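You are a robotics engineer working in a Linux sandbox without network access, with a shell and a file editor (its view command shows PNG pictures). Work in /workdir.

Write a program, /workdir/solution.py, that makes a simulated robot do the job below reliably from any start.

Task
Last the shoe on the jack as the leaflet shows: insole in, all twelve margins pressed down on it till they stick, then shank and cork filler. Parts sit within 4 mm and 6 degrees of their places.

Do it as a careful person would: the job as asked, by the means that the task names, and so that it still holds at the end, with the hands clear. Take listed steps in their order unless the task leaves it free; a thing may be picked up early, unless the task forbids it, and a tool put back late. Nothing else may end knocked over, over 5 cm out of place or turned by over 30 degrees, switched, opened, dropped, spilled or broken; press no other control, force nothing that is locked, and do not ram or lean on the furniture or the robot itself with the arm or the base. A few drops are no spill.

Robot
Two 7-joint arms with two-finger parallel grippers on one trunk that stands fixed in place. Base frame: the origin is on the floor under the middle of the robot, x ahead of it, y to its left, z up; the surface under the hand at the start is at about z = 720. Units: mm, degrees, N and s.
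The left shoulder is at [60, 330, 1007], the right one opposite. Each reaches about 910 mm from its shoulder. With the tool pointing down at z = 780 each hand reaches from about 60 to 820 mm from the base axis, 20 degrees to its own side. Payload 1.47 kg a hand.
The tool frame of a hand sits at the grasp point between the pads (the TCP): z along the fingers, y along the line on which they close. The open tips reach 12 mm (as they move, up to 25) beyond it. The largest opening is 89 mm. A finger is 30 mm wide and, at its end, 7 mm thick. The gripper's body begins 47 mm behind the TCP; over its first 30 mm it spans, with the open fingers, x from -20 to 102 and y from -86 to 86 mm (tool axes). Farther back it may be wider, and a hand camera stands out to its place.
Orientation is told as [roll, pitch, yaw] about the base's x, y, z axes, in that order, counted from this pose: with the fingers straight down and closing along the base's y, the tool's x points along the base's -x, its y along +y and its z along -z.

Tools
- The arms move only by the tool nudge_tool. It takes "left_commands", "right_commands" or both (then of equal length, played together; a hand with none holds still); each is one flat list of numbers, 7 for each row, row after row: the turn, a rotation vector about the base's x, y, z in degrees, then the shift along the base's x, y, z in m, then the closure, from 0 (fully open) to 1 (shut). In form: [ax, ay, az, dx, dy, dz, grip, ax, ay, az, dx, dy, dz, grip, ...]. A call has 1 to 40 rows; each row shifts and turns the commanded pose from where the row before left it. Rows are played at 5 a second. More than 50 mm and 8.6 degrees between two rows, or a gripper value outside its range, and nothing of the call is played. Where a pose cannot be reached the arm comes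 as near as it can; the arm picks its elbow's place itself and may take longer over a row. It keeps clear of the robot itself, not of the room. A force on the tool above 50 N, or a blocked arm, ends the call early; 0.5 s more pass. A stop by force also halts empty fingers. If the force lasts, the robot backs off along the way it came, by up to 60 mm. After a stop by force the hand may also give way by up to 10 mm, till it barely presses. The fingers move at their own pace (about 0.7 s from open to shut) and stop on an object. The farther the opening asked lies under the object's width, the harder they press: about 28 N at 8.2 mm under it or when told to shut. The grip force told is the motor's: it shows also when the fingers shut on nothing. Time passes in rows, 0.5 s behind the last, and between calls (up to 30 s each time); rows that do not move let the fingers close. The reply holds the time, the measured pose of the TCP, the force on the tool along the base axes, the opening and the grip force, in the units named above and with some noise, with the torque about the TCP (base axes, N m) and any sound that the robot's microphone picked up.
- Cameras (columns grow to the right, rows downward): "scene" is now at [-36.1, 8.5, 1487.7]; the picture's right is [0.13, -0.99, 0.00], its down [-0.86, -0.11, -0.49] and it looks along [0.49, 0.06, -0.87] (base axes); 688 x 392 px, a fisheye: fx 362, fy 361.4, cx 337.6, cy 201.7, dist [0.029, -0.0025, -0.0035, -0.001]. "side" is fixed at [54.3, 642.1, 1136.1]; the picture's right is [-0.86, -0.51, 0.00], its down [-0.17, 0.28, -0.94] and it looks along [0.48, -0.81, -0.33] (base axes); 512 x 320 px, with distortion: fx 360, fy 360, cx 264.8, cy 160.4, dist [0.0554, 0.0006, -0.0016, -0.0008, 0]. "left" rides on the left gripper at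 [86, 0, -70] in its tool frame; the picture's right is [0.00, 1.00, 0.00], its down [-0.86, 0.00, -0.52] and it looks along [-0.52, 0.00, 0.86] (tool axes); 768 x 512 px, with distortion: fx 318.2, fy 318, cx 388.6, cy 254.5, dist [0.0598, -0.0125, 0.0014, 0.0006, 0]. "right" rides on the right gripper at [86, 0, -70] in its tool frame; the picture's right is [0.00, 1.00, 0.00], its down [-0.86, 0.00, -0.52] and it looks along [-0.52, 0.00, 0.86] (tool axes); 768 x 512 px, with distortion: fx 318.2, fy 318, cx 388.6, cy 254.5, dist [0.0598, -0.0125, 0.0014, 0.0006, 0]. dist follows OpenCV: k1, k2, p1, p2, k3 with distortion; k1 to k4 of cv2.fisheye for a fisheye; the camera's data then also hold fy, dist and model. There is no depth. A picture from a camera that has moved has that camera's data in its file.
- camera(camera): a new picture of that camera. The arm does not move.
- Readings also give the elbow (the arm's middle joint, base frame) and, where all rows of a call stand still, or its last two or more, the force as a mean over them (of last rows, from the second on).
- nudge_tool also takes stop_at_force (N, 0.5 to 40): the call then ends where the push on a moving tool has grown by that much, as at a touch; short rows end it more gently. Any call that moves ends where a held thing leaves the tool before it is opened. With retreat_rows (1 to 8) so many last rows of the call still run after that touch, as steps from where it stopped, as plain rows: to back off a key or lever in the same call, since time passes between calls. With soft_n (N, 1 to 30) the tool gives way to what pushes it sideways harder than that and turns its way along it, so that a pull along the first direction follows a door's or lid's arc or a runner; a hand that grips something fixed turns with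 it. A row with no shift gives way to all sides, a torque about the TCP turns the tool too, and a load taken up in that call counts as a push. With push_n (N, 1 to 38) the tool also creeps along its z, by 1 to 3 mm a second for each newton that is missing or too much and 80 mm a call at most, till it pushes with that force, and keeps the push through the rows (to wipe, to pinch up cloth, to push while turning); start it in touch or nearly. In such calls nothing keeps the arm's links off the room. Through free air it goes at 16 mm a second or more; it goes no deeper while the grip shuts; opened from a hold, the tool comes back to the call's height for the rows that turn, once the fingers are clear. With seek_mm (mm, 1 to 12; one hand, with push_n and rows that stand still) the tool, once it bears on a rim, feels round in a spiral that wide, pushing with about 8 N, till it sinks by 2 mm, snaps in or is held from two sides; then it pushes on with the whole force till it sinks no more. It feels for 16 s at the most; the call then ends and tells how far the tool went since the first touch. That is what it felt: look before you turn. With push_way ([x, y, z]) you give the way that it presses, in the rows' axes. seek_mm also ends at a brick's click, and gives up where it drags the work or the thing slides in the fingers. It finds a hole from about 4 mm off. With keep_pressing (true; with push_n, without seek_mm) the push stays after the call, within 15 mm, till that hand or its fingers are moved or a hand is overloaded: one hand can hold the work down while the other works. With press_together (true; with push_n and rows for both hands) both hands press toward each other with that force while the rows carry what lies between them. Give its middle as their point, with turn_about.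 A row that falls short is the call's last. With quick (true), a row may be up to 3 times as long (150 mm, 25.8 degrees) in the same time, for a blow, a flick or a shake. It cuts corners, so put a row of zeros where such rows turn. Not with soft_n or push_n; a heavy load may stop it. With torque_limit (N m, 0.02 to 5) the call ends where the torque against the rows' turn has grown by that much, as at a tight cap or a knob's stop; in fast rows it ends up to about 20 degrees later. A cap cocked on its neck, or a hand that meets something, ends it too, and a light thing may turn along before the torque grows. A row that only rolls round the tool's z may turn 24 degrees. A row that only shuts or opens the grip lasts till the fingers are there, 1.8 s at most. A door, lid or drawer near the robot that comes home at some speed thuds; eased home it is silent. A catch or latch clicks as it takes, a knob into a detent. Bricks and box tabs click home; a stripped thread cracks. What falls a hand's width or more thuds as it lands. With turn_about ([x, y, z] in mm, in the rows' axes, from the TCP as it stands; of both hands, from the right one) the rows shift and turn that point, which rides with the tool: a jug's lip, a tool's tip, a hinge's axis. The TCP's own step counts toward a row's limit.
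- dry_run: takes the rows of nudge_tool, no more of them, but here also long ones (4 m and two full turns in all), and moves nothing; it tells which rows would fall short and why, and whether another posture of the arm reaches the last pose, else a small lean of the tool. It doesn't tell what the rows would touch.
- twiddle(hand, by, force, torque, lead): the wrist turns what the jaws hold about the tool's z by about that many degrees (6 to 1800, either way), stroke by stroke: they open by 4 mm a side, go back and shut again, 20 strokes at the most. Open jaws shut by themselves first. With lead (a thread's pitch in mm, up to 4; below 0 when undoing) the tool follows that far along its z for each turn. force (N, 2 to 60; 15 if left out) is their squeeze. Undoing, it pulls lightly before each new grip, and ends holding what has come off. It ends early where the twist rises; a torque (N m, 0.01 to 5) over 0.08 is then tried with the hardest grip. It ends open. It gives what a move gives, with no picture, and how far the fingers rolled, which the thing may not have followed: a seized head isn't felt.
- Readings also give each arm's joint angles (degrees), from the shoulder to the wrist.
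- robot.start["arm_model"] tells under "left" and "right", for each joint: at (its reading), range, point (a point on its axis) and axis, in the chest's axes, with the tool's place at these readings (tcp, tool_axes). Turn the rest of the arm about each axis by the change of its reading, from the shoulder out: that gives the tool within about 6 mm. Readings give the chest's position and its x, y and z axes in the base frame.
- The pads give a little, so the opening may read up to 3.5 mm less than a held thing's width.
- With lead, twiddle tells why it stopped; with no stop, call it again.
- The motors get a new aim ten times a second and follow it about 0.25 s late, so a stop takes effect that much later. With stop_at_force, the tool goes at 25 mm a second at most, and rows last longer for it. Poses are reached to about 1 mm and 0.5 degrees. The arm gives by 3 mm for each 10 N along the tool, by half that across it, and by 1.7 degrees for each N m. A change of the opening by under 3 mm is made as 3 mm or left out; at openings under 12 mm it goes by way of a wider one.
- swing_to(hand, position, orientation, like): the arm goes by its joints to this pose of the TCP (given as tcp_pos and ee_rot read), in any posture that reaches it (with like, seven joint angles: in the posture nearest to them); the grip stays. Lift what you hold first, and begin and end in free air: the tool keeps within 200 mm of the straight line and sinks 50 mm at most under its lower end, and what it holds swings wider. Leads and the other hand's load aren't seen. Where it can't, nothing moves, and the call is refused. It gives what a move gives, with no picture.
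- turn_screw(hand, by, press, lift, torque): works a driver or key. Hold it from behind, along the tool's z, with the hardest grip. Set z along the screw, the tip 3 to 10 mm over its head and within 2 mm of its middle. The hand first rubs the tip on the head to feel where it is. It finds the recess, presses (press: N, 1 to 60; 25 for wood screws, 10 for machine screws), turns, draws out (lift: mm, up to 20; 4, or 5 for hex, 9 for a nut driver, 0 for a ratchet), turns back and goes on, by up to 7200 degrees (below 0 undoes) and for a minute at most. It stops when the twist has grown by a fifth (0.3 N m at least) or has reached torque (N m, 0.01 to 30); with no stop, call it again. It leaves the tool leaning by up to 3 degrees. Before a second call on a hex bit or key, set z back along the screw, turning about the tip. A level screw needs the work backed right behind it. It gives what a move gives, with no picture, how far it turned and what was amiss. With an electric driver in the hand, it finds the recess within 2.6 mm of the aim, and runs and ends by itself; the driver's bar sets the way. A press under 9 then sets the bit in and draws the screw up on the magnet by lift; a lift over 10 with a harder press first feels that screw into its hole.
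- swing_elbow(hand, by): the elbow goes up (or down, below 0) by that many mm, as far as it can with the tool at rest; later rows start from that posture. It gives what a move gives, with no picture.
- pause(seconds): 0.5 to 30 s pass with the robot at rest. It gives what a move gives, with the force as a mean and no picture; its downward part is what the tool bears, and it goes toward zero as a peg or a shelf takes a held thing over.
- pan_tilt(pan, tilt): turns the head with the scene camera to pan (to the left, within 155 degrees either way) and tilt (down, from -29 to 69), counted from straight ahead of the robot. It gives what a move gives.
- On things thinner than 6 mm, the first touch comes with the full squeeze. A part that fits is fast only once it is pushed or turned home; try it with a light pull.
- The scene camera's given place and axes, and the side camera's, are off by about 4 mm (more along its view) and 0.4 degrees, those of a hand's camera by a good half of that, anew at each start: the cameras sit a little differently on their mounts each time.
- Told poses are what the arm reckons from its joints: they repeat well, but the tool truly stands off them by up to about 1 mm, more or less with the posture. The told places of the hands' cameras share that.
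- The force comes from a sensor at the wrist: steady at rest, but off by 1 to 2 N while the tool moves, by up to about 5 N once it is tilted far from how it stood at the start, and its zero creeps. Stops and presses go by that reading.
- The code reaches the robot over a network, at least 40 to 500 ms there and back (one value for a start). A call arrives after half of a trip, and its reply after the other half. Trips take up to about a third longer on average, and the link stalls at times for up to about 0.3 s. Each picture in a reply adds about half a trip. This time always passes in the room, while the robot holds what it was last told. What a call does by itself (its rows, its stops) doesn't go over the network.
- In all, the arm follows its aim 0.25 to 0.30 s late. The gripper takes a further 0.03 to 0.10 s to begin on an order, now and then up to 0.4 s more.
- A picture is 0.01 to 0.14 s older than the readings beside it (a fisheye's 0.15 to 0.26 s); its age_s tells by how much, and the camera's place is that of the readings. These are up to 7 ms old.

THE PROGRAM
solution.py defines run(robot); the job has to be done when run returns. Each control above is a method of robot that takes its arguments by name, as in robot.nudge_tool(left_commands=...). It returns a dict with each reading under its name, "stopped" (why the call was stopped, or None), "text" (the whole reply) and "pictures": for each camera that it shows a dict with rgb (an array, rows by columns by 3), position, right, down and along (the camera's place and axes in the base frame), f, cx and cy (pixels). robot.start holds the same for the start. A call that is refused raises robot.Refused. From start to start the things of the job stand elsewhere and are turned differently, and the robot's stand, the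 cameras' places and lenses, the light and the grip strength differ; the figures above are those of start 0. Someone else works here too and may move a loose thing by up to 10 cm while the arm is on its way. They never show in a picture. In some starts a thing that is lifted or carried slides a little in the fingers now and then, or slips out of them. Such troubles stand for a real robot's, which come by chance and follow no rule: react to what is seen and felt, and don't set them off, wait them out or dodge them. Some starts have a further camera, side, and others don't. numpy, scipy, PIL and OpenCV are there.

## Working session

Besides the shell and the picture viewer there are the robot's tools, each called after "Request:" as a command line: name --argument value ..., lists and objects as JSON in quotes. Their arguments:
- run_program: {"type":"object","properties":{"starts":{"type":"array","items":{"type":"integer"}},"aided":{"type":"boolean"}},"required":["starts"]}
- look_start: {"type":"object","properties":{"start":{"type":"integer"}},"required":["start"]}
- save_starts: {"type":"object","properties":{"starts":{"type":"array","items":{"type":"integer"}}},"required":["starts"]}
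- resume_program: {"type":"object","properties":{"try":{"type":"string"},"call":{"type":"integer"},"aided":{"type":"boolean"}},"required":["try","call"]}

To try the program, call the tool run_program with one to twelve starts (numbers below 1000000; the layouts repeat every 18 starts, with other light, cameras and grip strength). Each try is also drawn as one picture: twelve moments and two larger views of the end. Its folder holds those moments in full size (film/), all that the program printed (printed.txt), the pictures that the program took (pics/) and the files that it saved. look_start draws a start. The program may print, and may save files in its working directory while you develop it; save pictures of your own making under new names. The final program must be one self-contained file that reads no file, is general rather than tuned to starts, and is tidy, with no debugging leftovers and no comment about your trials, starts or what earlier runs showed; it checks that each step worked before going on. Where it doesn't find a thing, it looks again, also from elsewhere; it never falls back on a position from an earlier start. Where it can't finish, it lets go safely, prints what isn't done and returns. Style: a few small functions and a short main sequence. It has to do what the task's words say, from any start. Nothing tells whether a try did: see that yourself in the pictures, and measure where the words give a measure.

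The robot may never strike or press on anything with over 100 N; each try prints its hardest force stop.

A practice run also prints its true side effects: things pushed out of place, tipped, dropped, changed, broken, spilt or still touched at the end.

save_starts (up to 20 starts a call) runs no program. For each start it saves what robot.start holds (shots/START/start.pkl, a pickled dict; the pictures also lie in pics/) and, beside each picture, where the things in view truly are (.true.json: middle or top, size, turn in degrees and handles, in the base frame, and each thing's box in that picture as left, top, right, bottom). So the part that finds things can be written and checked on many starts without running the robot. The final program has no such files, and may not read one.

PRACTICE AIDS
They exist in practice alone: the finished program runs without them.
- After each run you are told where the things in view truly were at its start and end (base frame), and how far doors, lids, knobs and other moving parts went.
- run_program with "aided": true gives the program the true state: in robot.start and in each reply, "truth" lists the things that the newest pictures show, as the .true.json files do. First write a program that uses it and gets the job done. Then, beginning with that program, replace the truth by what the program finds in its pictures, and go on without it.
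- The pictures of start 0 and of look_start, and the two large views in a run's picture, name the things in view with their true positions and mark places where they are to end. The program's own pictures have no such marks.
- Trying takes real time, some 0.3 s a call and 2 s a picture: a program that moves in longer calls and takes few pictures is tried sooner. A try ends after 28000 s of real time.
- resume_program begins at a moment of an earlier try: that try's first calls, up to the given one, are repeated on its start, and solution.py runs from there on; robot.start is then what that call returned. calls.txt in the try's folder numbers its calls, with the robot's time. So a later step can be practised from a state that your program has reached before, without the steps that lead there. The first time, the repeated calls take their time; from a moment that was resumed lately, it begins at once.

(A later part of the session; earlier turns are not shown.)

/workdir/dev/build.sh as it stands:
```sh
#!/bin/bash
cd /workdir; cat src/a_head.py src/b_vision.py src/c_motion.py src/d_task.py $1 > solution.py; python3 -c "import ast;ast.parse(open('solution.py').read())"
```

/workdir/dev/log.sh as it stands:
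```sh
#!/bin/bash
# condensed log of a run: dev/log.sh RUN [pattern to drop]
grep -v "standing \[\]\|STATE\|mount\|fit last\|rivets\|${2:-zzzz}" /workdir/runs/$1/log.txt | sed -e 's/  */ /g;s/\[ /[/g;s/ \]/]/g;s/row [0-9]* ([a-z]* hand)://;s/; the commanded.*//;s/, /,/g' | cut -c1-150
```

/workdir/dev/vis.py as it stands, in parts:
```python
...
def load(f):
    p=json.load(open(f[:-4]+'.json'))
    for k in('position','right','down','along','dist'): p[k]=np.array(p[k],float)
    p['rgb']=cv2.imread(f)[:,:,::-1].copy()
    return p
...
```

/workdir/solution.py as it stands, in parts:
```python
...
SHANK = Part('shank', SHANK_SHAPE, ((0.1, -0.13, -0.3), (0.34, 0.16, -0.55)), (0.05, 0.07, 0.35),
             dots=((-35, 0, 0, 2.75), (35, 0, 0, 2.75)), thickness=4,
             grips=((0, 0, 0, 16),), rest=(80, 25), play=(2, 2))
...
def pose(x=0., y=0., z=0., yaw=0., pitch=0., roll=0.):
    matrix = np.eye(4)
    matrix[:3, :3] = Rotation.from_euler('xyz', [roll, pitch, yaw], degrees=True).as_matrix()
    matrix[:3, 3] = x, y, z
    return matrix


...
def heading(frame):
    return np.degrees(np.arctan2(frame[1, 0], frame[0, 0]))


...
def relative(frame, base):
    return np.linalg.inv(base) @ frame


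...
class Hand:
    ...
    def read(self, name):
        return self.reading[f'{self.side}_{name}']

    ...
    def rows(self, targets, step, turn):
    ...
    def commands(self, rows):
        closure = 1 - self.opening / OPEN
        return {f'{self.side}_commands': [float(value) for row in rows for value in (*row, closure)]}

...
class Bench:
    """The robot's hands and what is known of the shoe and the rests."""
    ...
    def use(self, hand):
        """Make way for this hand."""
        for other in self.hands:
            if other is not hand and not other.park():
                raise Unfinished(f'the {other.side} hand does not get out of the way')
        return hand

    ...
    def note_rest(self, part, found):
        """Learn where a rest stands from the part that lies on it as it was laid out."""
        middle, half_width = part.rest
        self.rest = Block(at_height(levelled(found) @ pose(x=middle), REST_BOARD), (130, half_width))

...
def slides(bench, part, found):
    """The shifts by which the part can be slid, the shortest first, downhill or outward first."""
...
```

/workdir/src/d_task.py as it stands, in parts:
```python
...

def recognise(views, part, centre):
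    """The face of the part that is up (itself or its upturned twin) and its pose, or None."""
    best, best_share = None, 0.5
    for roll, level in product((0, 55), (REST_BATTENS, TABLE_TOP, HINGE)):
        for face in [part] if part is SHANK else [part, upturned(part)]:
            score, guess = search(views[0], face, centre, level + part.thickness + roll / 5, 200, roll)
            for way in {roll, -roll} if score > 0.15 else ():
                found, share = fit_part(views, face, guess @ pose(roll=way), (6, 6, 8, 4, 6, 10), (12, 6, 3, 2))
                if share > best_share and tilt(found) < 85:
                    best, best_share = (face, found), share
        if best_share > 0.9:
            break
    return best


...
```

Request:
run_program --starts '[1,3,8,15]' --aided true

```text
start 1: the program ran to its end; ended at 199 s after 102 calls; force stops 0; side effects: none; picture: runs/028_start1/film.png
truly, at the start (base frame, mm): riveted insole board middle [428.0, 123.0, 754.0], turned 16.0 degrees; wooden shank middle [321.0, -200.0, 752.0], turned 16.0 degrees; cork filler middle [463.0, -161.0, 752.0], turned 16.0 degrees; jack shoe inner waist margin middle [393.0, 8.0, 848.0], turned to 102.0 degrees (shut 0.0, open 102.0); jack shoe inner quarter margin middle [329.0, 9.0, 847.0], turned to 102.0 degrees (shut 0.0, open 102.0); jack shoe inner ball margin middle [462.0, 22.0, 849.0], turned to 102.0 degrees (shut 0.0, open 102.0); jack shoe inner heel corner margin middle [284.0, 6.0, 847.0], turned to 102.0 degrees (shut 0.0, open 102.0); jack shoe outer waist margin middle [393.0, -65.0, 847.0], turned to 102.0 degrees (shut 0.0, open 102.0); jack shoe outer quarter margin middle [328.0, -61.0, 846.0], turned to 102.0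 degrees (shut 0.0, open 102.0); jack shoe heel back margin middle [266.0, -25.0, 847.0], turned to 102.0 degrees (shut 0.0, open 102.0); jack shoe inner toe margin middle [525.0, 14.0, 847.0], turned to 102.0 degrees (shut 0.0, open 102.0); jack shoe outer heel corner margin middle [284.0, -55.0, 847.0], turned to 102.0 degrees (shut 0.0, open 102.0); jack shoe outer ball margin middle [464.0, -74.0, 848.0], turned to 102.0 degrees (shut 0.0, open 102.0); jack shoe outer toe margin middle [525.0, -58.0, 847.0], turned to 102.0 degrees (shut 0.0, open 102.0); jack shoe toe tip margin middle [558.0, -22.0, 846.0], turned to 102.0 degrees (shut 0.0, open 102.0); insole rest middle [428.0, 123.0, 735.0], turned 16.0 degrees
truly, at the end (base frame, mm): riveted insole board middle [356.0, 53.0, 742.0], turned 11.0 degrees; wooden shank middle [321.0, -200.0, 752.0], turned 16.0 degrees; cork filler middle [463.0, -161.0, 752.0], turned 16.0 degrees; jack shoe outer quarter margin middle [328.0, -61.0, 846.0], turned to 102.0 degrees (shut 0.0, open 102.0); jack shoe outer waist margin middle [393.0, -65.0, 847.0], turned to 102.0 degrees (shut 0.0, open 102.0); jack shoe outer heel corner margin middle [284.0, -55.0, 847.0], turned to 102.0 degrees (shut 0.0, open 102.0); jack shoe outer ball margin middle [464.0, -74.0, 848.0], turned to 102.0 degrees (shut 0.0, open 102.0); filler rest middle [398.0, -178.0, 735.0], turned 16.0 degrees; jack shoe heel back margin middle [266.0, -25.0, 847.0], turned to 102.0 degrees (shut 0.0, open 102.0); jack shoe inner quarter margin middle [329.0, 8.0, 847.0], turned to 95.0 degrees (shut 0.0, open 102.0); lasted black shoe middle [515.0, 590.0, 786.0], turned -90.0 degrees; jack shoe inner heel corner margin middle [284.0, 6.0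, 847.0], turned to 102.0 degrees (shut 0.0, open 102.0); jack shoe inner waist margin middle [393.0, 6.0, 848.0], turned to 95.1 degrees (shut 0.0, open 102.0); jack shoe outer toe margin middle [525.0, -58.0, 847.0], turned to 102.0 degrees (shut 0.0, open 102.0); insole rest middle [428.0, 124.0, 735.0], turned 15.0 degrees; jack shoe inner ball margin middle [463.0, 21.0, 849.0], turned to 95.1 degrees (shut 0.0, open 102.0)
truly, parts that move: jack shoe inner waist margin turns from 0 (shut) to 102 (open) degrees: 102 at the start, 91.8 to 102 on the way, 95.1 at the end; jack shoe inner quarter margin turns from 0 (shut) to 102 (open) degrees: 102 at the start, 94 to 102 on the way, 95 at the end; jack shoe inner ball margin turns from 0 (shut) to 102 (open) degrees: 102 at the start, 95.1 to 102.2 on the way, 95.1 at the end; jack shoe inner heel corner margin turns from 0 (shut) to 102 (open) degrees: 102 at the start, 102 to 102 on the way, 102 at the end; jack shoe outer waist margin turns from 0 (shut) to 102 (open) degrees: 102 at the start, 102 to 102 on the way, 102 at the end; jack shoe outer quarter margin turns from 0 (shut) to 102 (open) degrees: 102 at the start, 102 to 102 on the way, 102 at the end; jack shoe heel back margin turns from 0 (shut) to 102 (open) degrees: 102 at the start, 102 to 102 on the way, 102 at the end; jack shoe inner toe margin turns from 0 (shut) to 102 (open) degrees: 102 at the start, 102 to 102 on the way, 102 at the end
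['Not done: insole, margins, shank, cork filler (the gripper finds no way to the insole)\n']

start 3: the program ran to its end; ended at 296 s after 195 calls; force stops 0; side effects: none; picture: runs/028_start3/film.png
truly, at the start (base frame, mm): riveted insole board middle [388.0, 123.0, 754.0], turned -12.0 degrees; wooden shank middle [390.0, -208.0, 752.0], turned -20.0 degrees; cork filler middle [527.0, -260.0, 752.0], turned -20.0 degrees; jack shoe inner ball margin middle [462.0, -28.0, 849.0], turned to 102.0 degrees (shut 0.0, open 102.0); jack shoe inner waist margin middle [393.0, -42.0, 848.0], turned to 102.0 degrees (shut 0.0, open 102.0); jack shoe inner toe margin middle [525.0, -36.0, 847.0], turned to 102.0 degrees (shut 0.0, open 102.0); jack shoe inner quarter margin middle [329.0, -41.0, 847.0], turned to 102.0 degrees (shut 0.0, open 102.0); jack shoe toe tip margin middle [558.0, -72.0, 846.0], turned to 102.0 degrees (shut 0.0, open 102.0); jack shoe outer toe margin middle [525.0, -108.0, 847.0], turned to 102.0 degrees (shut 0.0, open 102.0); jack shoe outer waist margin middle [393.0, -115.0, 847.0], turned to 102.0 degrees (shut 0.0, open 102.0); jack shoe inner heel corner margin middle [284.0, -44.0, 847.0], turned to 102.0 degrees (shut 0.0, open 102.0); jack shoe outer ball margin middle [464.0, -124.0, 848.0], turned to 102.0 degrees (shut 0.0, open 102.0); jack shoe outer quarter margin middle [329.0, -111.0, 846.0], turned to 102.0 degrees (shut 0.0, open 102.0); jack shoe outer heel corner margin middle [284.0, -105.0, 847.0], turned to 102.0 degrees (shut 0.0, open 102.0); jack shoe heel back margin middle [266.0, -75.0, 847.0], turned to 102.0 degrees (shut 0.0, open 102.0); insole rest middle [388.0, 124.0,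 735.0], turned -12.0 degrees
truly, at the end (base frame, mm): riveted insole board middle [411.0, -75.0, 838.0], turned 0.0 degrees; wooden shank middle [377.0, -158.0, 722.0], turned -33.0 degrees; cork filler middle [527.0, -260.0, 752.0], turned -20.0 degrees; jack shoe outer quarter margin middle [329.0, -98.0, 839.0], turned to 0.5 degrees (shut 0.0, open 102.0); jack shoe outer waist margin middle [394.0, -102.0, 839.0], turned to 0.5 degrees (shut 0.0, open 102.0); jack shoe outer heel corner margin middle [291.0, -93.0, 839.0], turned to 0.5 degrees (shut 0.0, open 102.0); jack shoe outer ball margin middle [464.0, -109.0, 839.0], turned to 0.5 degrees (shut 0.0, open 102.0); jack shoe heel back margin middle [280.0, -75.0, 839.0], turned to 0.5 degrees (shut 0.0, open 102.0); jack shoe inner heel corner margin middle [291.0, -57.0, 839.0], turned to 0.5 degrees (shut 0.0, open 102.0); jack shoe inner quarter margin middle [328.0, -54.0, 839.0], turned to 0.5 degrees (shut 0.0, open 102.0); filler rest middle [464.0, -236.0, 735.0], turned -20.0 degrees; jack shoe inner waist margin middle [394.0, -57.0, 839.0], turned to 0.5 degrees (shut 0.0, open 102.0); lasted black shoe middle [515.0, 540.0, 786.0], turned -90.0 degrees; jack shoe outer toe margin middle [520.0, -97.0, 839.0], turned to 0.5 degrees (shut 0.0, open 102.0); jack shoe inner ball margin middle [465.0, -43.0, 839.0], turned to 0.5 degrees (shut 0.0, open 102.0); insole rest middle [388.0, 124.0, 735.0], turned -12.0 degrees
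truly, parts that move: jack shoe inner ball margin turns from 0 (shut) to 102 (open) degrees: 102 at the start, -0 to 103 on the way, 0.5 at the end; jack shoe inner waist margin turns from 0 (shut) to 102 (open) degrees: 102 at the start, -0 to 106.6 on the way, 0.5 at the end; jack shoe inner toe margin turns from 0 (shut) to 102 (open) degrees: 102 at the start, -0 to 102 on the way, 0.5 at the end; jack shoe inner quarter margin turns from 0 (shut) to 102 (open) degrees: 102 at the start, -0 to 110.9 on the way, 0.5 at the end; jack shoe toe tip margin turns from 0 (shut) to 102 (open) degrees: 102 at the start, -0 to 102 on the way, 0.5 at the end; jack shoe outer toe margin turns from 0 (shut) to 102 (open) degrees: 102 at the start, -0 to 102 on the way, 0.5 at the end; jack shoe outer waist margin turns from 0 (shut) to 102 (open) degrees: 102 at the start, -0 to 102 on the way, 0.5 at the end; jack shoe inner heel corner margin turns from 0 (shut) to 102 (open) degrees: 102 at the start, -0 to 102 on the way, 0.5 at the end
['Not done: shank, cork filler (the gripper finds no way to the shank)\n']

start 8: the program ran to its end; ended at 588 s after 324 calls; force stops 0; side effects: none; picture: runs/028_start8/film.png
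truly, at the start (base frame, mm): riveted insole board middle [458.0, 168.0, 754.0], turned -10.0 degrees; wooden shank middle [414.0, -150.0, 752.0], turned -25.0 degrees; cork filler middle [547.0, -213.0, 752.0], turned -25.0 degrees; jack shoe inner quarter margin middle [429.0, 9.0, 847.0], turned to 102.0 degrees (shut 0.0, open 102.0); jack shoe inner waist margin middle [493.0, 8.0, 848.0], turned to 102.0 degrees (shut 0.0, open 102.0); jack shoe inner heel corner margin middle [384.0, 6.0, 847.0], turned to 102.0 degrees (shut 0.0, open 102.0); jack shoe inner ball margin middle [562.0, 22.0, 849.0], turned to 102.0 degrees (shut 0.0, open 102.0); jack shoe heel back margin middle [366.0, -25.0, 847.0], turned to 102.0 degrees (shut 0.0, open 102.0); jack shoe outer quarter margin middle [428.0, -61.0, 846.0], turned to 102.0 degrees (shut 0.0, open 102.0); jack shoe outer heel corner margin middle [384.0, -55.0, 847.0], turned to 102.0 degrees (shut 0.0, open 102.0); jack shoe outer waist margin middle [493.0, -65.0, 847.0], turned to 102.0 degrees (shut 0.0, open 102.0); jack shoe inner toe margin middle [625.0, 14.0, 847.0], turned to 102.0 degrees (shut 0.0, open 102.0); jack shoe outer ball margin middle [564.0, -74.0, 848.0], turned to 102.0 degrees (shut 0.0, open 102.0); insole rest middle [458.0, 169.0, 735.0], turned -10.0 degrees; jack shoe outer toe margin middle [625.0, -58.0, 847.0], turned to 102.0 degrees (shut 0.0, open 102.0); jack shoe toe tip margin middle [658.0, -22.0, 846.0], turned to 102.0 degrees (shut 0.0, open 102.0)
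truly, at the end (base frame, mm): riveted insole board middle [511.0, -24.0, 838.0], turned 1.0 degrees; wooden shank middle [473.0, -27.0, 839.0], turned 1.0 degrees; cork filler middle [585.0, -26.0, 839.0], turned 0.0 degrees; jack shoe outer heel corner margin middle [391.0, -43.0, 839.0], turned to 0.5 degrees (shut 0.0, open 102.0); jack shoe outer quarter margin middle [429.0, -48.0, 839.0], turned to 0.5 degrees (shut 0.0, open 102.0); jack shoe heel back margin middle [380.0, -25.0, 839.0], turned to 0.5 degrees (shut 0.0, open 102.0); insole rest middle [458.0, 168.0, 735.0], turned -10.0 degrees; filler rest middle [486.0, -184.0, 735.0], turned -25.0 degrees; jack shoe outer waist margin middle [494.0, -52.0, 839.0], turned to 0.5 degrees (shut 0.0, open 102.0); jack shoe inner heel corner margin middle [391.0, -7.0, 839.0], turned to 0.5 degrees (shut 0.0, open 102.0); jack shoe inner quarter margin middle [428.0, -4.0, 839.0], turned to 0.5 degrees (shut 0.0, open 102.0); jack shoe outer ball margin middle [564.0, -59.0, 839.0], turned to 0.5 degrees (shut 0.0, open 102.0); jack shoe inner waist margin middle [494.0, -7.0, 839.0], turned to 0.5 degrees (shut 0.0, open 102.0)
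truly, parts that move: jack shoe inner quarter margin turns from 0 (shut) to 102 (open) degrees: 102 at the start, -0 to 102 on the way, 0.5 at the end; jack shoe inner waist margin turns from 0 (shut) to 102 (open) degrees: 102 at the start, -0 to 116.2 on the way, 0.5 at the end; jack shoe inner heel corner margin turns from 0 (shut) to 102 (open) degrees: 102 at the start, -0 to 102 on the way, 0.5 at the end; jack shoe inner ball margin turns from 0 (shut) to 102 (open) degrees: 102 at the start, -0 to 102 on the way, 0.5 at the end; jack shoe heel back margin turns from 0 (shut) to 102 (open) degrees: 102 at the start, -0 to 102 on the way, 0.5 at the end; jack shoe outer quarter margin turns from 0 (shut) to 102 (open) degrees: 102 at the start, -0 to 102 on the way, 0.5 at the end; jack shoe outer heel corner margin turns from 0 (shut) to 102 (open) degrees: 102 at the start, -0 to 102 on the way, 0.5 at the end; jack shoe outer waist margin turns from 0 (shut) to 102 (open) degrees: 102 at the start, -0 to 115.8 on the way, 0.5 at the end
[]

start 15: the program ran to its end; ended at 416 s after 268 calls; force stops 0; side effects: none; picture: runs/028_start15/film.png
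truly, at the start (base frame, mm): riveted insole board middle [417.0, 132.0, 754.0], turned 7.0 degrees; wooden shank middle [397.0, -172.0, 752.0], turned -16.0 degrees; cork filler middle [538.0, -214.0, 752.0], turned -16.0 degrees; jack shoe inner ball margin middle [512.0, -28.0, 849.0], turned to 102.0 degrees (shut 0.0, open 102.0); jack shoe inner waist margin middle [443.0, -42.0, 848.0], turned to 102.0 degrees (shut 0.0, open 102.0); jack shoe inner quarter margin middle [379.0, -41.0, 847.0], turned to 102.0 degrees (shut 0.0, open 102.0); jack shoe inner toe margin middle [575.0, -36.0, 847.0], turned to 102.0 degrees (shut 0.0, open 102.0); jack shoe inner heel corner margin middle [334.0, -44.0, 847.0], turned to 102.0 degrees (shut 0.0, open 102.0); jack shoe outer heel corner margin middle [334.0, -105.0, 847.0], turned to 102.0 degrees (shut 0.0, open 102.0); jack shoe outer quarter margin middle [379.0, -111.0, 846.0], turned to 102.0 degrees (shut 0.0, open 102.0); jack shoe heel back margin middle [316.0, -75.0, 847.0], turned to 102.0 degrees (shut 0.0, open 102.0); jack shoe outer waist margin middle [443.0, -115.0, 847.0], turned to 102.0 degrees (shut 0.0, open 102.0); jack shoe outer ball margin middle [514.0, -124.0, 848.0], turned to 102.0 degrees (shut 0.0, open 102.0); jack shoe toe tip margin middle [608.0, -72.0, 846.0], turned to 102.0 degrees (shut 0.0, open 102.0); insole rest middle [417.0, 132.0, 735.0], turned 7.0 degrees; jack shoe outer toe margin middle [575.0, -108.0, 847.0], turned to 102.0 degrees (shut 0.0, open 102.0)
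truly, at the end (base frame, mm): riveted insole board middle [464.0, -76.0, 838.0], turned 0.0 degrees; wooden shank middle [427.0, -78.0, 839.0], turned 0.0 degrees; cork filler middle [531.0, -153.0, 722.0], turned 5.0 degrees; jack shoe outer quarter margin middle [379.0, -98.0, 839.0], turned to 0.5 degrees (shut 0.0, open 102.0); jack shoe outer heel corner margin middle [341.0, -93.0, 839.0], turned to 0.5 degrees (shut 0.0, open 102.0); jack shoe outer waist margin middle [444.0, -102.0, 839.0], turned to 0.5 degrees (shut 0.0, open 102.0); jack shoe heel back margin middle [330.0, -75.0, 839.0], turned to 0.5 degrees (shut 0.0, open 102.0); jack shoe inner heel corner margin middle [341.0, -57.0, 839.0], turned to 0.5 degrees (shut 0.0, open 102.0); jack shoe inner quarter margin middle [378.0, -54.0, 839.0], turned to 0.5 degrees (shut 0.0, open 102.0); jack shoe outer ball margin middle [514.0, -109.0, 839.0], turned to 0.5 degrees (shut 0.0, open 102.0); jack shoe inner waist margin middle [444.0, -57.0, 839.0], turned to 0.5 degrees (shut 0.0, open 102.0); filler rest middle [477.0, -200.0, 735.0], turned -17.0 degrees; insole rest middle [417.0, 132.0, 735.0], turned 7.0 degrees; lasted black shoe middle [565.0, 540.0, 786.0], turned -90.0 degrees; jack shoe outer toe margin middle [570.0, -97.0, 839.0], turned to 0.5 degrees (shut 0.0, open 102.0); jack shoe inner ball margin middle [515.0, -43.0, 839.0], turned to 0.5 degrees (shut 0.0, open 102.0)
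truly, parts that move: jack shoe inner ball margin turns from 0 (shut) to 102 (open) degrees: 102 at the start, -0 to 102 on the way, 0.5 at the end; jack shoe inner waist margin turns from 0 (shut) to 102 (open) degrees: 102 at the start, -0 to 109 on the way, 0.5 at the end; jack shoe inner quarter margin turns from 0 (shut) to 102 (open) degrees: 102 at the start, -0 to 102 on the way, 0.5 at the end; jack shoe inner toe margin turns from 0 (shut) to 102 (open) degrees: 102 at the start, -0 to 102 on the way, 0.5 at the end; jack shoe inner heel corner margin turns from 0 (shut) to 102 (open) degrees: 102 at the start, -0 to 102 on the way, 0.5 at the end; jack shoe outer heel corner margin turns from 0 (shut) to 102 (open) degrees: 102 at the start, -0 to 102 on the way, 0.5 at the end; jack shoe outer quarter margin turns from 0 (shut) to 102 (open) degrees: 102 at the start, -0 to 102 on the way, 0.5 at the end; jack shoe heel back margin turns from 0 (shut) to 102 (open) degrees: 102 at the start, -0 to 102 on the way, 0.5 at the end
['Not done: cork filler (the gripper finds no way to the cork filler)\n']
```

```bash
cd /workdir && for s in 1 3 8 15; do echo "== $s"; dev/log.sh 028_start$s | grep 'DROP\|recog\|plan\|handed\|END\|None$\|settle\|SHORT' | grep -v ' rub ' | sed 's/recognise/rec/;s/cork filler/cork/;s/shares//' | awk '/DROP/{p=1} /settle.*True/{p=0} p||/END/'; done
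```

```text
== 1
44 DROP insole at [8.6 82.9 52.3]
50 rec insole DOWN [402.1 77. 749.3 14.7 0.4 37.8]  0.44 1.00 2 true [401.0,78.0,747.0] yaw 15.0 tilt 141
51 plan left -110 0 shift [-88.8 -23.9] at [-10.6 101.9 14.6] clear -30.3 
64 rec insole DOWN [365.4 48.2 745. -2.5 -4.3 18.7]  0.43 0.99 2 true [364.0,49.0,744.0] yaw -3.0 tilt 160
65 plan left -110 0 shift [-28. 0.2] at [-47.4 73.3 -2.7] clear -1.7 
78 rec insole DOWN [342.4 48.6 745.1 -2.8 -4.4 17.7]  0.43 0.99 2 true [341.0,49.0,742.0] yaw -3.0 tilt 162
79 plan left -110 0 shift None at [-70.4 73.7 -3.] clear 12.7 
 89 SHORT ['row 15 (row 15: joint 2,7 at its end (1 is at the shoulder); short by']
 90 SHORT ['row 1 (row 1: joint 2,7 at its end (1 is at the shoulder); short by 9']
 92 SHORT ['row 1 (row 1: joint 2,7 at its end (1 is at the shoulder); short by 8']
92 handed insole w 79.9 None
100 rec insole DOWN [357.8 51.8 743.8 11.6 2.4 25.3]  0.40 0.99 2 true [356.0,53.0,742.0] yaw 11.0 tilt 154
END t198 r(-56.5,78.0 z742 y11 t154) w(-54.5,-172.6 z752 y16 t0) c(-22.3,-135.7 z752 y16 t0) up ['outer waist','outer ball','outer quarter','outer hee
== 3
44 DROP insole at [-8.5 65. 50.4]
50 rec insole DOWN [430.6 18.5 728.5 2. 1.8 3.7]  0.38 0.98 2 true [431.0,19.0,724.0] yaw 2.0 tilt 178
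51 plan left -110 0 shift [-76. -0.] at [17.8 93.9 2.] clear -19.4 
64 rec insole DOWN [355.3 18. 727.5 1.5 1.4 2.8]  0.57 1.00 2 true [355.0,18.0,724.0] yaw 2.0 tilt 178
65 plan left -110 0 shift None at [-57.5 93.4 1.4] clear 14.6 
83 handed insole w 60.5 [67.6 5.6 -9.3 3.3 0.1 0.3]
187 DROP shank at [-31.2 -52.3 43.5]
193 rec shank up [375.8 -157.4 723.4 -32.8 0.5 -10.5]  0.88 0.00 9 true [377.0,-158.0,722.0] yaw -33.0 tilt 0
END t295 r(-1.5,0.0 z838 y0 t0) w(1.5,-80.6 z722 y-33 t0) c(41.7,-184.7 z752 y-20 t0) up []
== 8
44 DROP insole at [-46.3 168. 52.3]
50 rec insole up [461.5 143.2 751.5 -12.4 -0.1 1.]  1.00 0.48 2 true [463.0,143.0,754.0] yaw -13.0 tilt 0
51 plan left -26 0 shift None at [-48.8 168.2 -12.6] clear 62.4 
164 DROP shank at [-53.6 -36.8 43.6]
170 rec shank up [461.9 -106. 725.3 -25.9 1.1 -9.8]  1.00 0.00 1 true [463.0,-106.0,722.0] yaw -26.0 tilt 0
171 plan right 0 0 shift [43.9 -27.8] at [-49.1 -81. -26.1] clear -12.2 
184 rec shank up [499.9 -127.3 724. -25.6 0.9 -12.2]  0.99 0.00 1 true [501.0,-128.0,722.0] yaw -26.0 tilt 0
185 plan right 0 0 shift None at [-11.2 -102.4 -25.8] clear 5.5 
230 DROP cork at [42.9 -152.5 43.5]
236 rec cork up [545.9 -158.4 725.3 -30.6 0.8 -8.6]  0.86 0.77 18 true [547.0,-159.0,722.0] yaw -31.0 tilt 0
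237 plan right -7 0 shift [31.6 4.8] at [34.7 -133.7 -30.8] clear 16.9 
250 rec cork up [560.5 -156.1 725.7 -29.9 1.8 -4.7]  1.00 0.81 2 true [562.0,-156.0,722.0] yaw -31.0 tilt 0
251 plan right -7 0 shift [11. 4.8] at [49.3 -131.4 -30.1] clear 15.8 
264 rec cork up [569.2 -151.7 724.5 -30.2 1.1 -4.1]  1.00 0.82 2 true [570.0,-152.0,722.0] yaw -31.0 tilt 0
265 plan right -7 0 shift None at [58. -127. -30.4] clear 12.8 
278 DROP cork at [61.4 -114.7 43.1]
284 rec cork up [566.4 -137.8 724.9 -24.5 1.1 -4.6]  1.00 0.82 2 true [567.0,-138.0,722.0] yaw -25.0 tilt 0
285 plan right -7 0 shift [8. -13.9] at [55.3 -113.1 -24.7] clear -4.1 
298 rec cork up [571. -147.2 725.2 -24.4 0.9 -4.9]  1.00 0.83 2 true [572.0,-147.0,722.0] yaw -25.0 tilt 0
299 plan right -7 0 shift None at [59.9 -122.6 -24.6] clear 5.7 
END t587 r(-1.5,1.0 z838 y1 t0) w(-2.5,0.4 z839 y1 t0) c(-0.3,-0.7 z839 y0 t0) up []
== 15
44 DROP insole at [-22. 96.2 50.9]
50 rec insole up [440.2 23.7 723.3 1.4 -0.2 1.4]  1.00 0.43 2 true [440.0,23.0,724.0] yaw 2.0 tilt 0
51 plan left -26 0 shift [0. 24.] at [-22.9 99.1 1.4] clear -9.7 
65 rec insole up [441.5 37.4 721.6 0.6 -0.5 1.5]  1.00 0.46 2 true [441.0,37.0,724.0] yaw 1.0 tilt 0
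66 plan left -26 0 shift [0. 12.] at [-21.6 112.8 0.6] clear 4.3 
80 rec insole up [442.8 44.7 722.2 0. -0.4 1.6]  1.00 0.46 2 true [442.0,45.0,724.0] yaw 0.0 tilt 0
81 plan left -26 0 shift None at [-20.3 120.1 0.] clear 12.0 
194 DROP shank at [-65.4 -95.6 33.9]
200 rec shank up [395.5 -171.5 751.8 -19.4 -0.8 -3.2]  0.97 0.00 1 true [396.0,-172.0,752.0] yaw -19.0 tilt 0
201 plan right 0 0 shift [-0. -8.] at [-67.5 -96.2 -19.4] clear 3.8 
214 rec shank up [397.8 -177.6 754.5 -19.3 0.2 -5.5]  0.95 0.00 1 true [399.0,-177.0,752.0] yaw -19.0 tilt 0
215 plan right 0 0 shift None at [-65.2 -102.2 -19.3] clear 9.9 
260 DROP cork at [76.6 -65.7 42.9]
266 rec cork DOWN [529.7 -153.6 721.6 4.7 0.7 -2.3]  0.85 1.00 2 true [531.0,-153.0,722.0] yaw 5.0 tilt 180
END t415 r(1.5,-1.0 z838 y0 t0) w(1.5,-0.6 z839 y0 t0) c(-4.3,-77.7 z722 y5 t180) up []
```

```bash
cd /workdir && cat > /tmp/h.py <<'E'

def run(robot):
    b=Bench(robot);b.use(None)
    with open('log.txt','w') as f:
      for x in (320,400,480):
        for z in (980,1060):
          o=[]
          for phi in (-40,-20,0,20,40):
            s=''
            for h in b.hands:
                best=0
                for r in (80,90,100,110,120):
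                    P=pose(x,0,z,pitch=phi)@pose(roll=-r*h.sign)
                    if 'every row is in reach' in robot.dry_run(**h.commands(h.rows([P@pose(z=140),P],60,12))): best=r
                    else: break
                s+='%4d'%best
            o.append(s)
          print(x,z,' |'.join(o),file=f)
E
bash dev/build.sh /tmp/h.py; cat > /tmp/t2.py <<'E'
import pickle,sys;sys.path.insert(0,'.')
exec(open('solution.py').read())
np.set_printoptions(precision=1,suppress=True)
for r in('028_start3','028_start15'):
    S=pickle.load(open(f'runs/{r}/states.pkl','rb'))
    for k,s in S.items(): print(k,s['rest'] and (relative(s['rest'][0],s['shoe'])[:3,3],heading(s['rest'][0])))
E
python3 /tmp/t2.py; dev/log.sh 028_start3 | grep 'recog.*shank'
```

```text
22 None
93 (array([-24.5, 198.5, -94. ]), np.float64(-11.949860051901855))
162 (array([-24.5, 198.5, -94. ]), np.float64(-11.949860051901855))
22 None
99 (array([-45.4, 207.1, -94. ]), np.float64(6.493907660409733))
169 (array([-45.4, 207.1, -94. ]), np.float64(6.493907660409733))
238 (array([   9.4, -127.6,  -94. ]), np.float64(-16.69468479027421))
173 recognise shank up [387.5 -208.1 753.5 -20.5 0.3 -5.4] shares 0.95 0.00 1 true [390.0,-208.0,752.0] yaw -20.0 tilt 0
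193 recognise shank up [375.8 -157.4 723.4 -32.8 0.5 -10.5] shares 0.88 0.00 9 true [377.0,-158.0,722.0] yaw -33.0 tilt 0
```

Request:
run_program --starts '[1]' --aided true

```text
start 1: the program ran to its end; ended at 87 s after 220 calls; force stops 0; side effects: none; picture: runs/029_start1/film.png
truly, at the start (base frame, mm): riveted insole board middle [428.0, 123.0, 754.0], turned 16.0 degrees; wooden shank middle [321.0, -200.0, 752.0], turned 16.0 degrees; cork filler middle [463.0, -161.0, 752.0], turned 16.0 degrees; jack shoe inner waist margin middle [393.0, 8.0, 848.0], turned to 102.0 degrees (shut 0.0, open 102.0); jack shoe inner quarter margin middle [329.0, 9.0, 847.0], turned to 102.0 degrees (shut 0.0, open 102.0); jack shoe inner ball margin middle [462.0, 22.0, 849.0], turned to 102.0 degrees (shut 0.0, open 102.0); jack shoe inner heel corner margin middle [284.0, 6.0, 847.0], turned to 102.0 degrees (shut 0.0, open 102.0); jack shoe outer waist margin middle [393.0, -65.0, 847.0], turned to 102.0 degrees (shut 0.0, open 102.0); jack shoe outer quarter margin middle [328.0, -61.0, 846.0], turned to 102.0 degrees (shut 0.0, open 102.0); jack shoe heel back margin middle [266.0, -25.0, 847.0], turned to 102.0 degrees (shut 0.0, open 102.0); jack shoe inner toe margin middle [525.0, 14.0, 847.0], turned to 102.0 degrees (shut 0.0, open 102.0); jack shoe outer heel corner margin middle [284.0, -55.0, 847.0], turned to 102.0 degrees (shut 0.0, open 102.0); jack shoe outer ball margin middle [464.0, -74.0, 848.0], turned to 102.0 degrees (shut 0.0, open 102.0); jack shoe outer toe margin middle [525.0, -58.0, 847.0], turned to 102.0 degrees (shut 0.0, open 102.0); jack shoe toe tip margin middle [558.0, -22.0, 846.0], turned to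 102.0 degrees (shut 0.0, open 102.0); insole rest middle [428.0, 123.0, 735.0], turned 16.0 degrees
truly, at the end (base frame, mm): riveted insole board middle [428.0, 123.0, 754.0], turned 16.0 degrees; wooden shank middle [321.0, -200.0, 752.0], turned 16.0 degrees; cork filler middle [463.0, -161.0, 752.0], turned 16.0 degrees; jack shoe outer quarter margin middle [328.0, -61.0, 846.0], turned to 102.0 degrees (shut 0.0, open 102.0); jack shoe outer waist margin middle [393.0, -65.0, 847.0], turned to 102.0 degrees (shut 0.0, open 102.0); jack shoe outer heel corner margin middle [284.0, -55.0, 847.0], turned to 102.0 degrees (shut 0.0, open 102.0); jack shoe outer ball margin middle [464.0, -74.0, 848.0], turned to 102.0 degrees (shut 0.0, open 102.0); filler rest middle [398.0, -178.0, 735.0], turned 16.0 degrees; jack shoe heel back margin middle [266.0, -25.0, 847.0], turned to 102.0 degrees (shut 0.0, open 102.0); jack shoe inner quarter margin middle [329.0, 9.0, 847.0], turned to 102.0 degrees (shut 0.0, open 102.0); jack shoe inner heel corner margin middle [284.0, 6.0, 847.0], turned to 102.0 degrees (shut 0.0, open 102.0); jack shoe inner waist margin middle [393.0, 8.0, 848.0], turned to 102.0 degrees (shut 0.0, open 102.0); lasted black shoe middle [515.0, 590.0, 786.0], turned -90.0 degrees; jack shoe outer toe margin middle [525.0, -58.0, 847.0], turned to 102.0 degrees (shut 0.0, open 102.0); insole rest middle [428.0, 123.0, 735.0], turned 16.0 degrees; jack shoe inner ball margin middle [462.0, 22.0, 849.0], turned to 102.0 degrees (shut 0.0, open 102.0)
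truly, parts that move: jack shoe inner waist margin turns from 0 (shut) to 102 (open) degrees: 102 at the start, 102 to 102 on the way, 102 at the end; jack shoe inner quarter margin turns from 0 (shut) to 102 (open) degrees: 102 at the start, 102 to 102 on the way, 102 at the end; jack shoe inner ball margin turns from 0 (shut) to 102 (open) degrees: 102 at the start, 102 to 102 on the way, 102 at the end; jack shoe inner heel corner margin turns from 0 (shut) to 102 (open) degrees: 102 at the start, 102 to 102 on the way, 102 at the end; jack shoe outer waist margin turns from 0 (shut) to 102 (open) degrees: 102 at the start, 102 to 102 on the way, 102 at the end; jack shoe outer quarter margin turns from 0 (shut) to 102 (open) degrees: 102 at the start, 102 to 102 on the way, 102 at the end; jack shoe heel back margin turns from 0 (shut) to 102 (open) degrees: 102 at the start, 102 to 102 on the way, 102 at the end; jack shoe inner toe margin turns from 0 (shut) to 102 (open) degrees: 102 at the start, 102 to 102 on the way, 102 at the end
```

```bash
cd /workdir && cat runs/029_start1/log.txt
```

```text
320 980    0   0 |  90  90 | 100 100 | 100 100 | 100 100
320 1060   80  80 |  90  90 | 110 110 | 110 110 | 100 100
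400 980   80  80 |  90  90 | 100 100 | 100 100 | 110 110
400 1060   80  80 |  90  90 | 100 100 | 110 110 | 110 110
480 980   80  80 |  90  90 | 100 100 | 100 100 | 110 110
480 1060   80  80 |  90  90 | 100 100 | 110 110 | 110 110
```

```bash
cd /workdir && bash dev/build.sh && cat > /tmp/t2.py <<'E'
import pickle,sys;sys.path.insert(0,'.')
exec(open('solution.py').read())
np.set_printoptions(precision=1,suppress=True)
b=Bench.__new__(Bench);b.shoe=pose(412,-75,834);b.shoe_top=841;b.rest_slid=np.zeros(3)
b.note_rest(SHANK,pose(387.5,-208.1,753.5,-20.5));f=pose(375.8,-157.4,723.4,-32.8,.5,-10.5)
S=list(slides(b,SHANK,f));far={}
for s in S: far[round(np.degrees(np.arctan2(s[1],s[0])))]=np.linalg.norm(s)
print(far)
E
python3 /tmp/t2.py
```

```text
{55: np.float64(8.0), 40: np.float64(12.000000000000002), 70: np.float64(8.0), 25: np.float64(15.999999999999998), 85: np.float64(7.999999999999999), 10: np.float64(48.00000000000001), 100: np.float64(8.0), -5: np.float64(163.99999999999997), 115: np.float64(8.0), -20: np.float64(176.0), 130: np.float64(7.999999999999999), -35: np.float64(15.999999999999998), 145: np.float64(12.0), -50: np.float64(8.0), 160: np.float64(20.0), -65: np.float64(3.9999999999999996), 175: np.float64(15.999999999999998), -80: np.float64(4.0), -170: np.float64(8.0), -95: np.float64(3.9999999999999996), -155: np.float64(4.0), -110: np.float64(3.9999999999999996), -140: np.float64(4.0), -125: np.float64(4.0)}
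```

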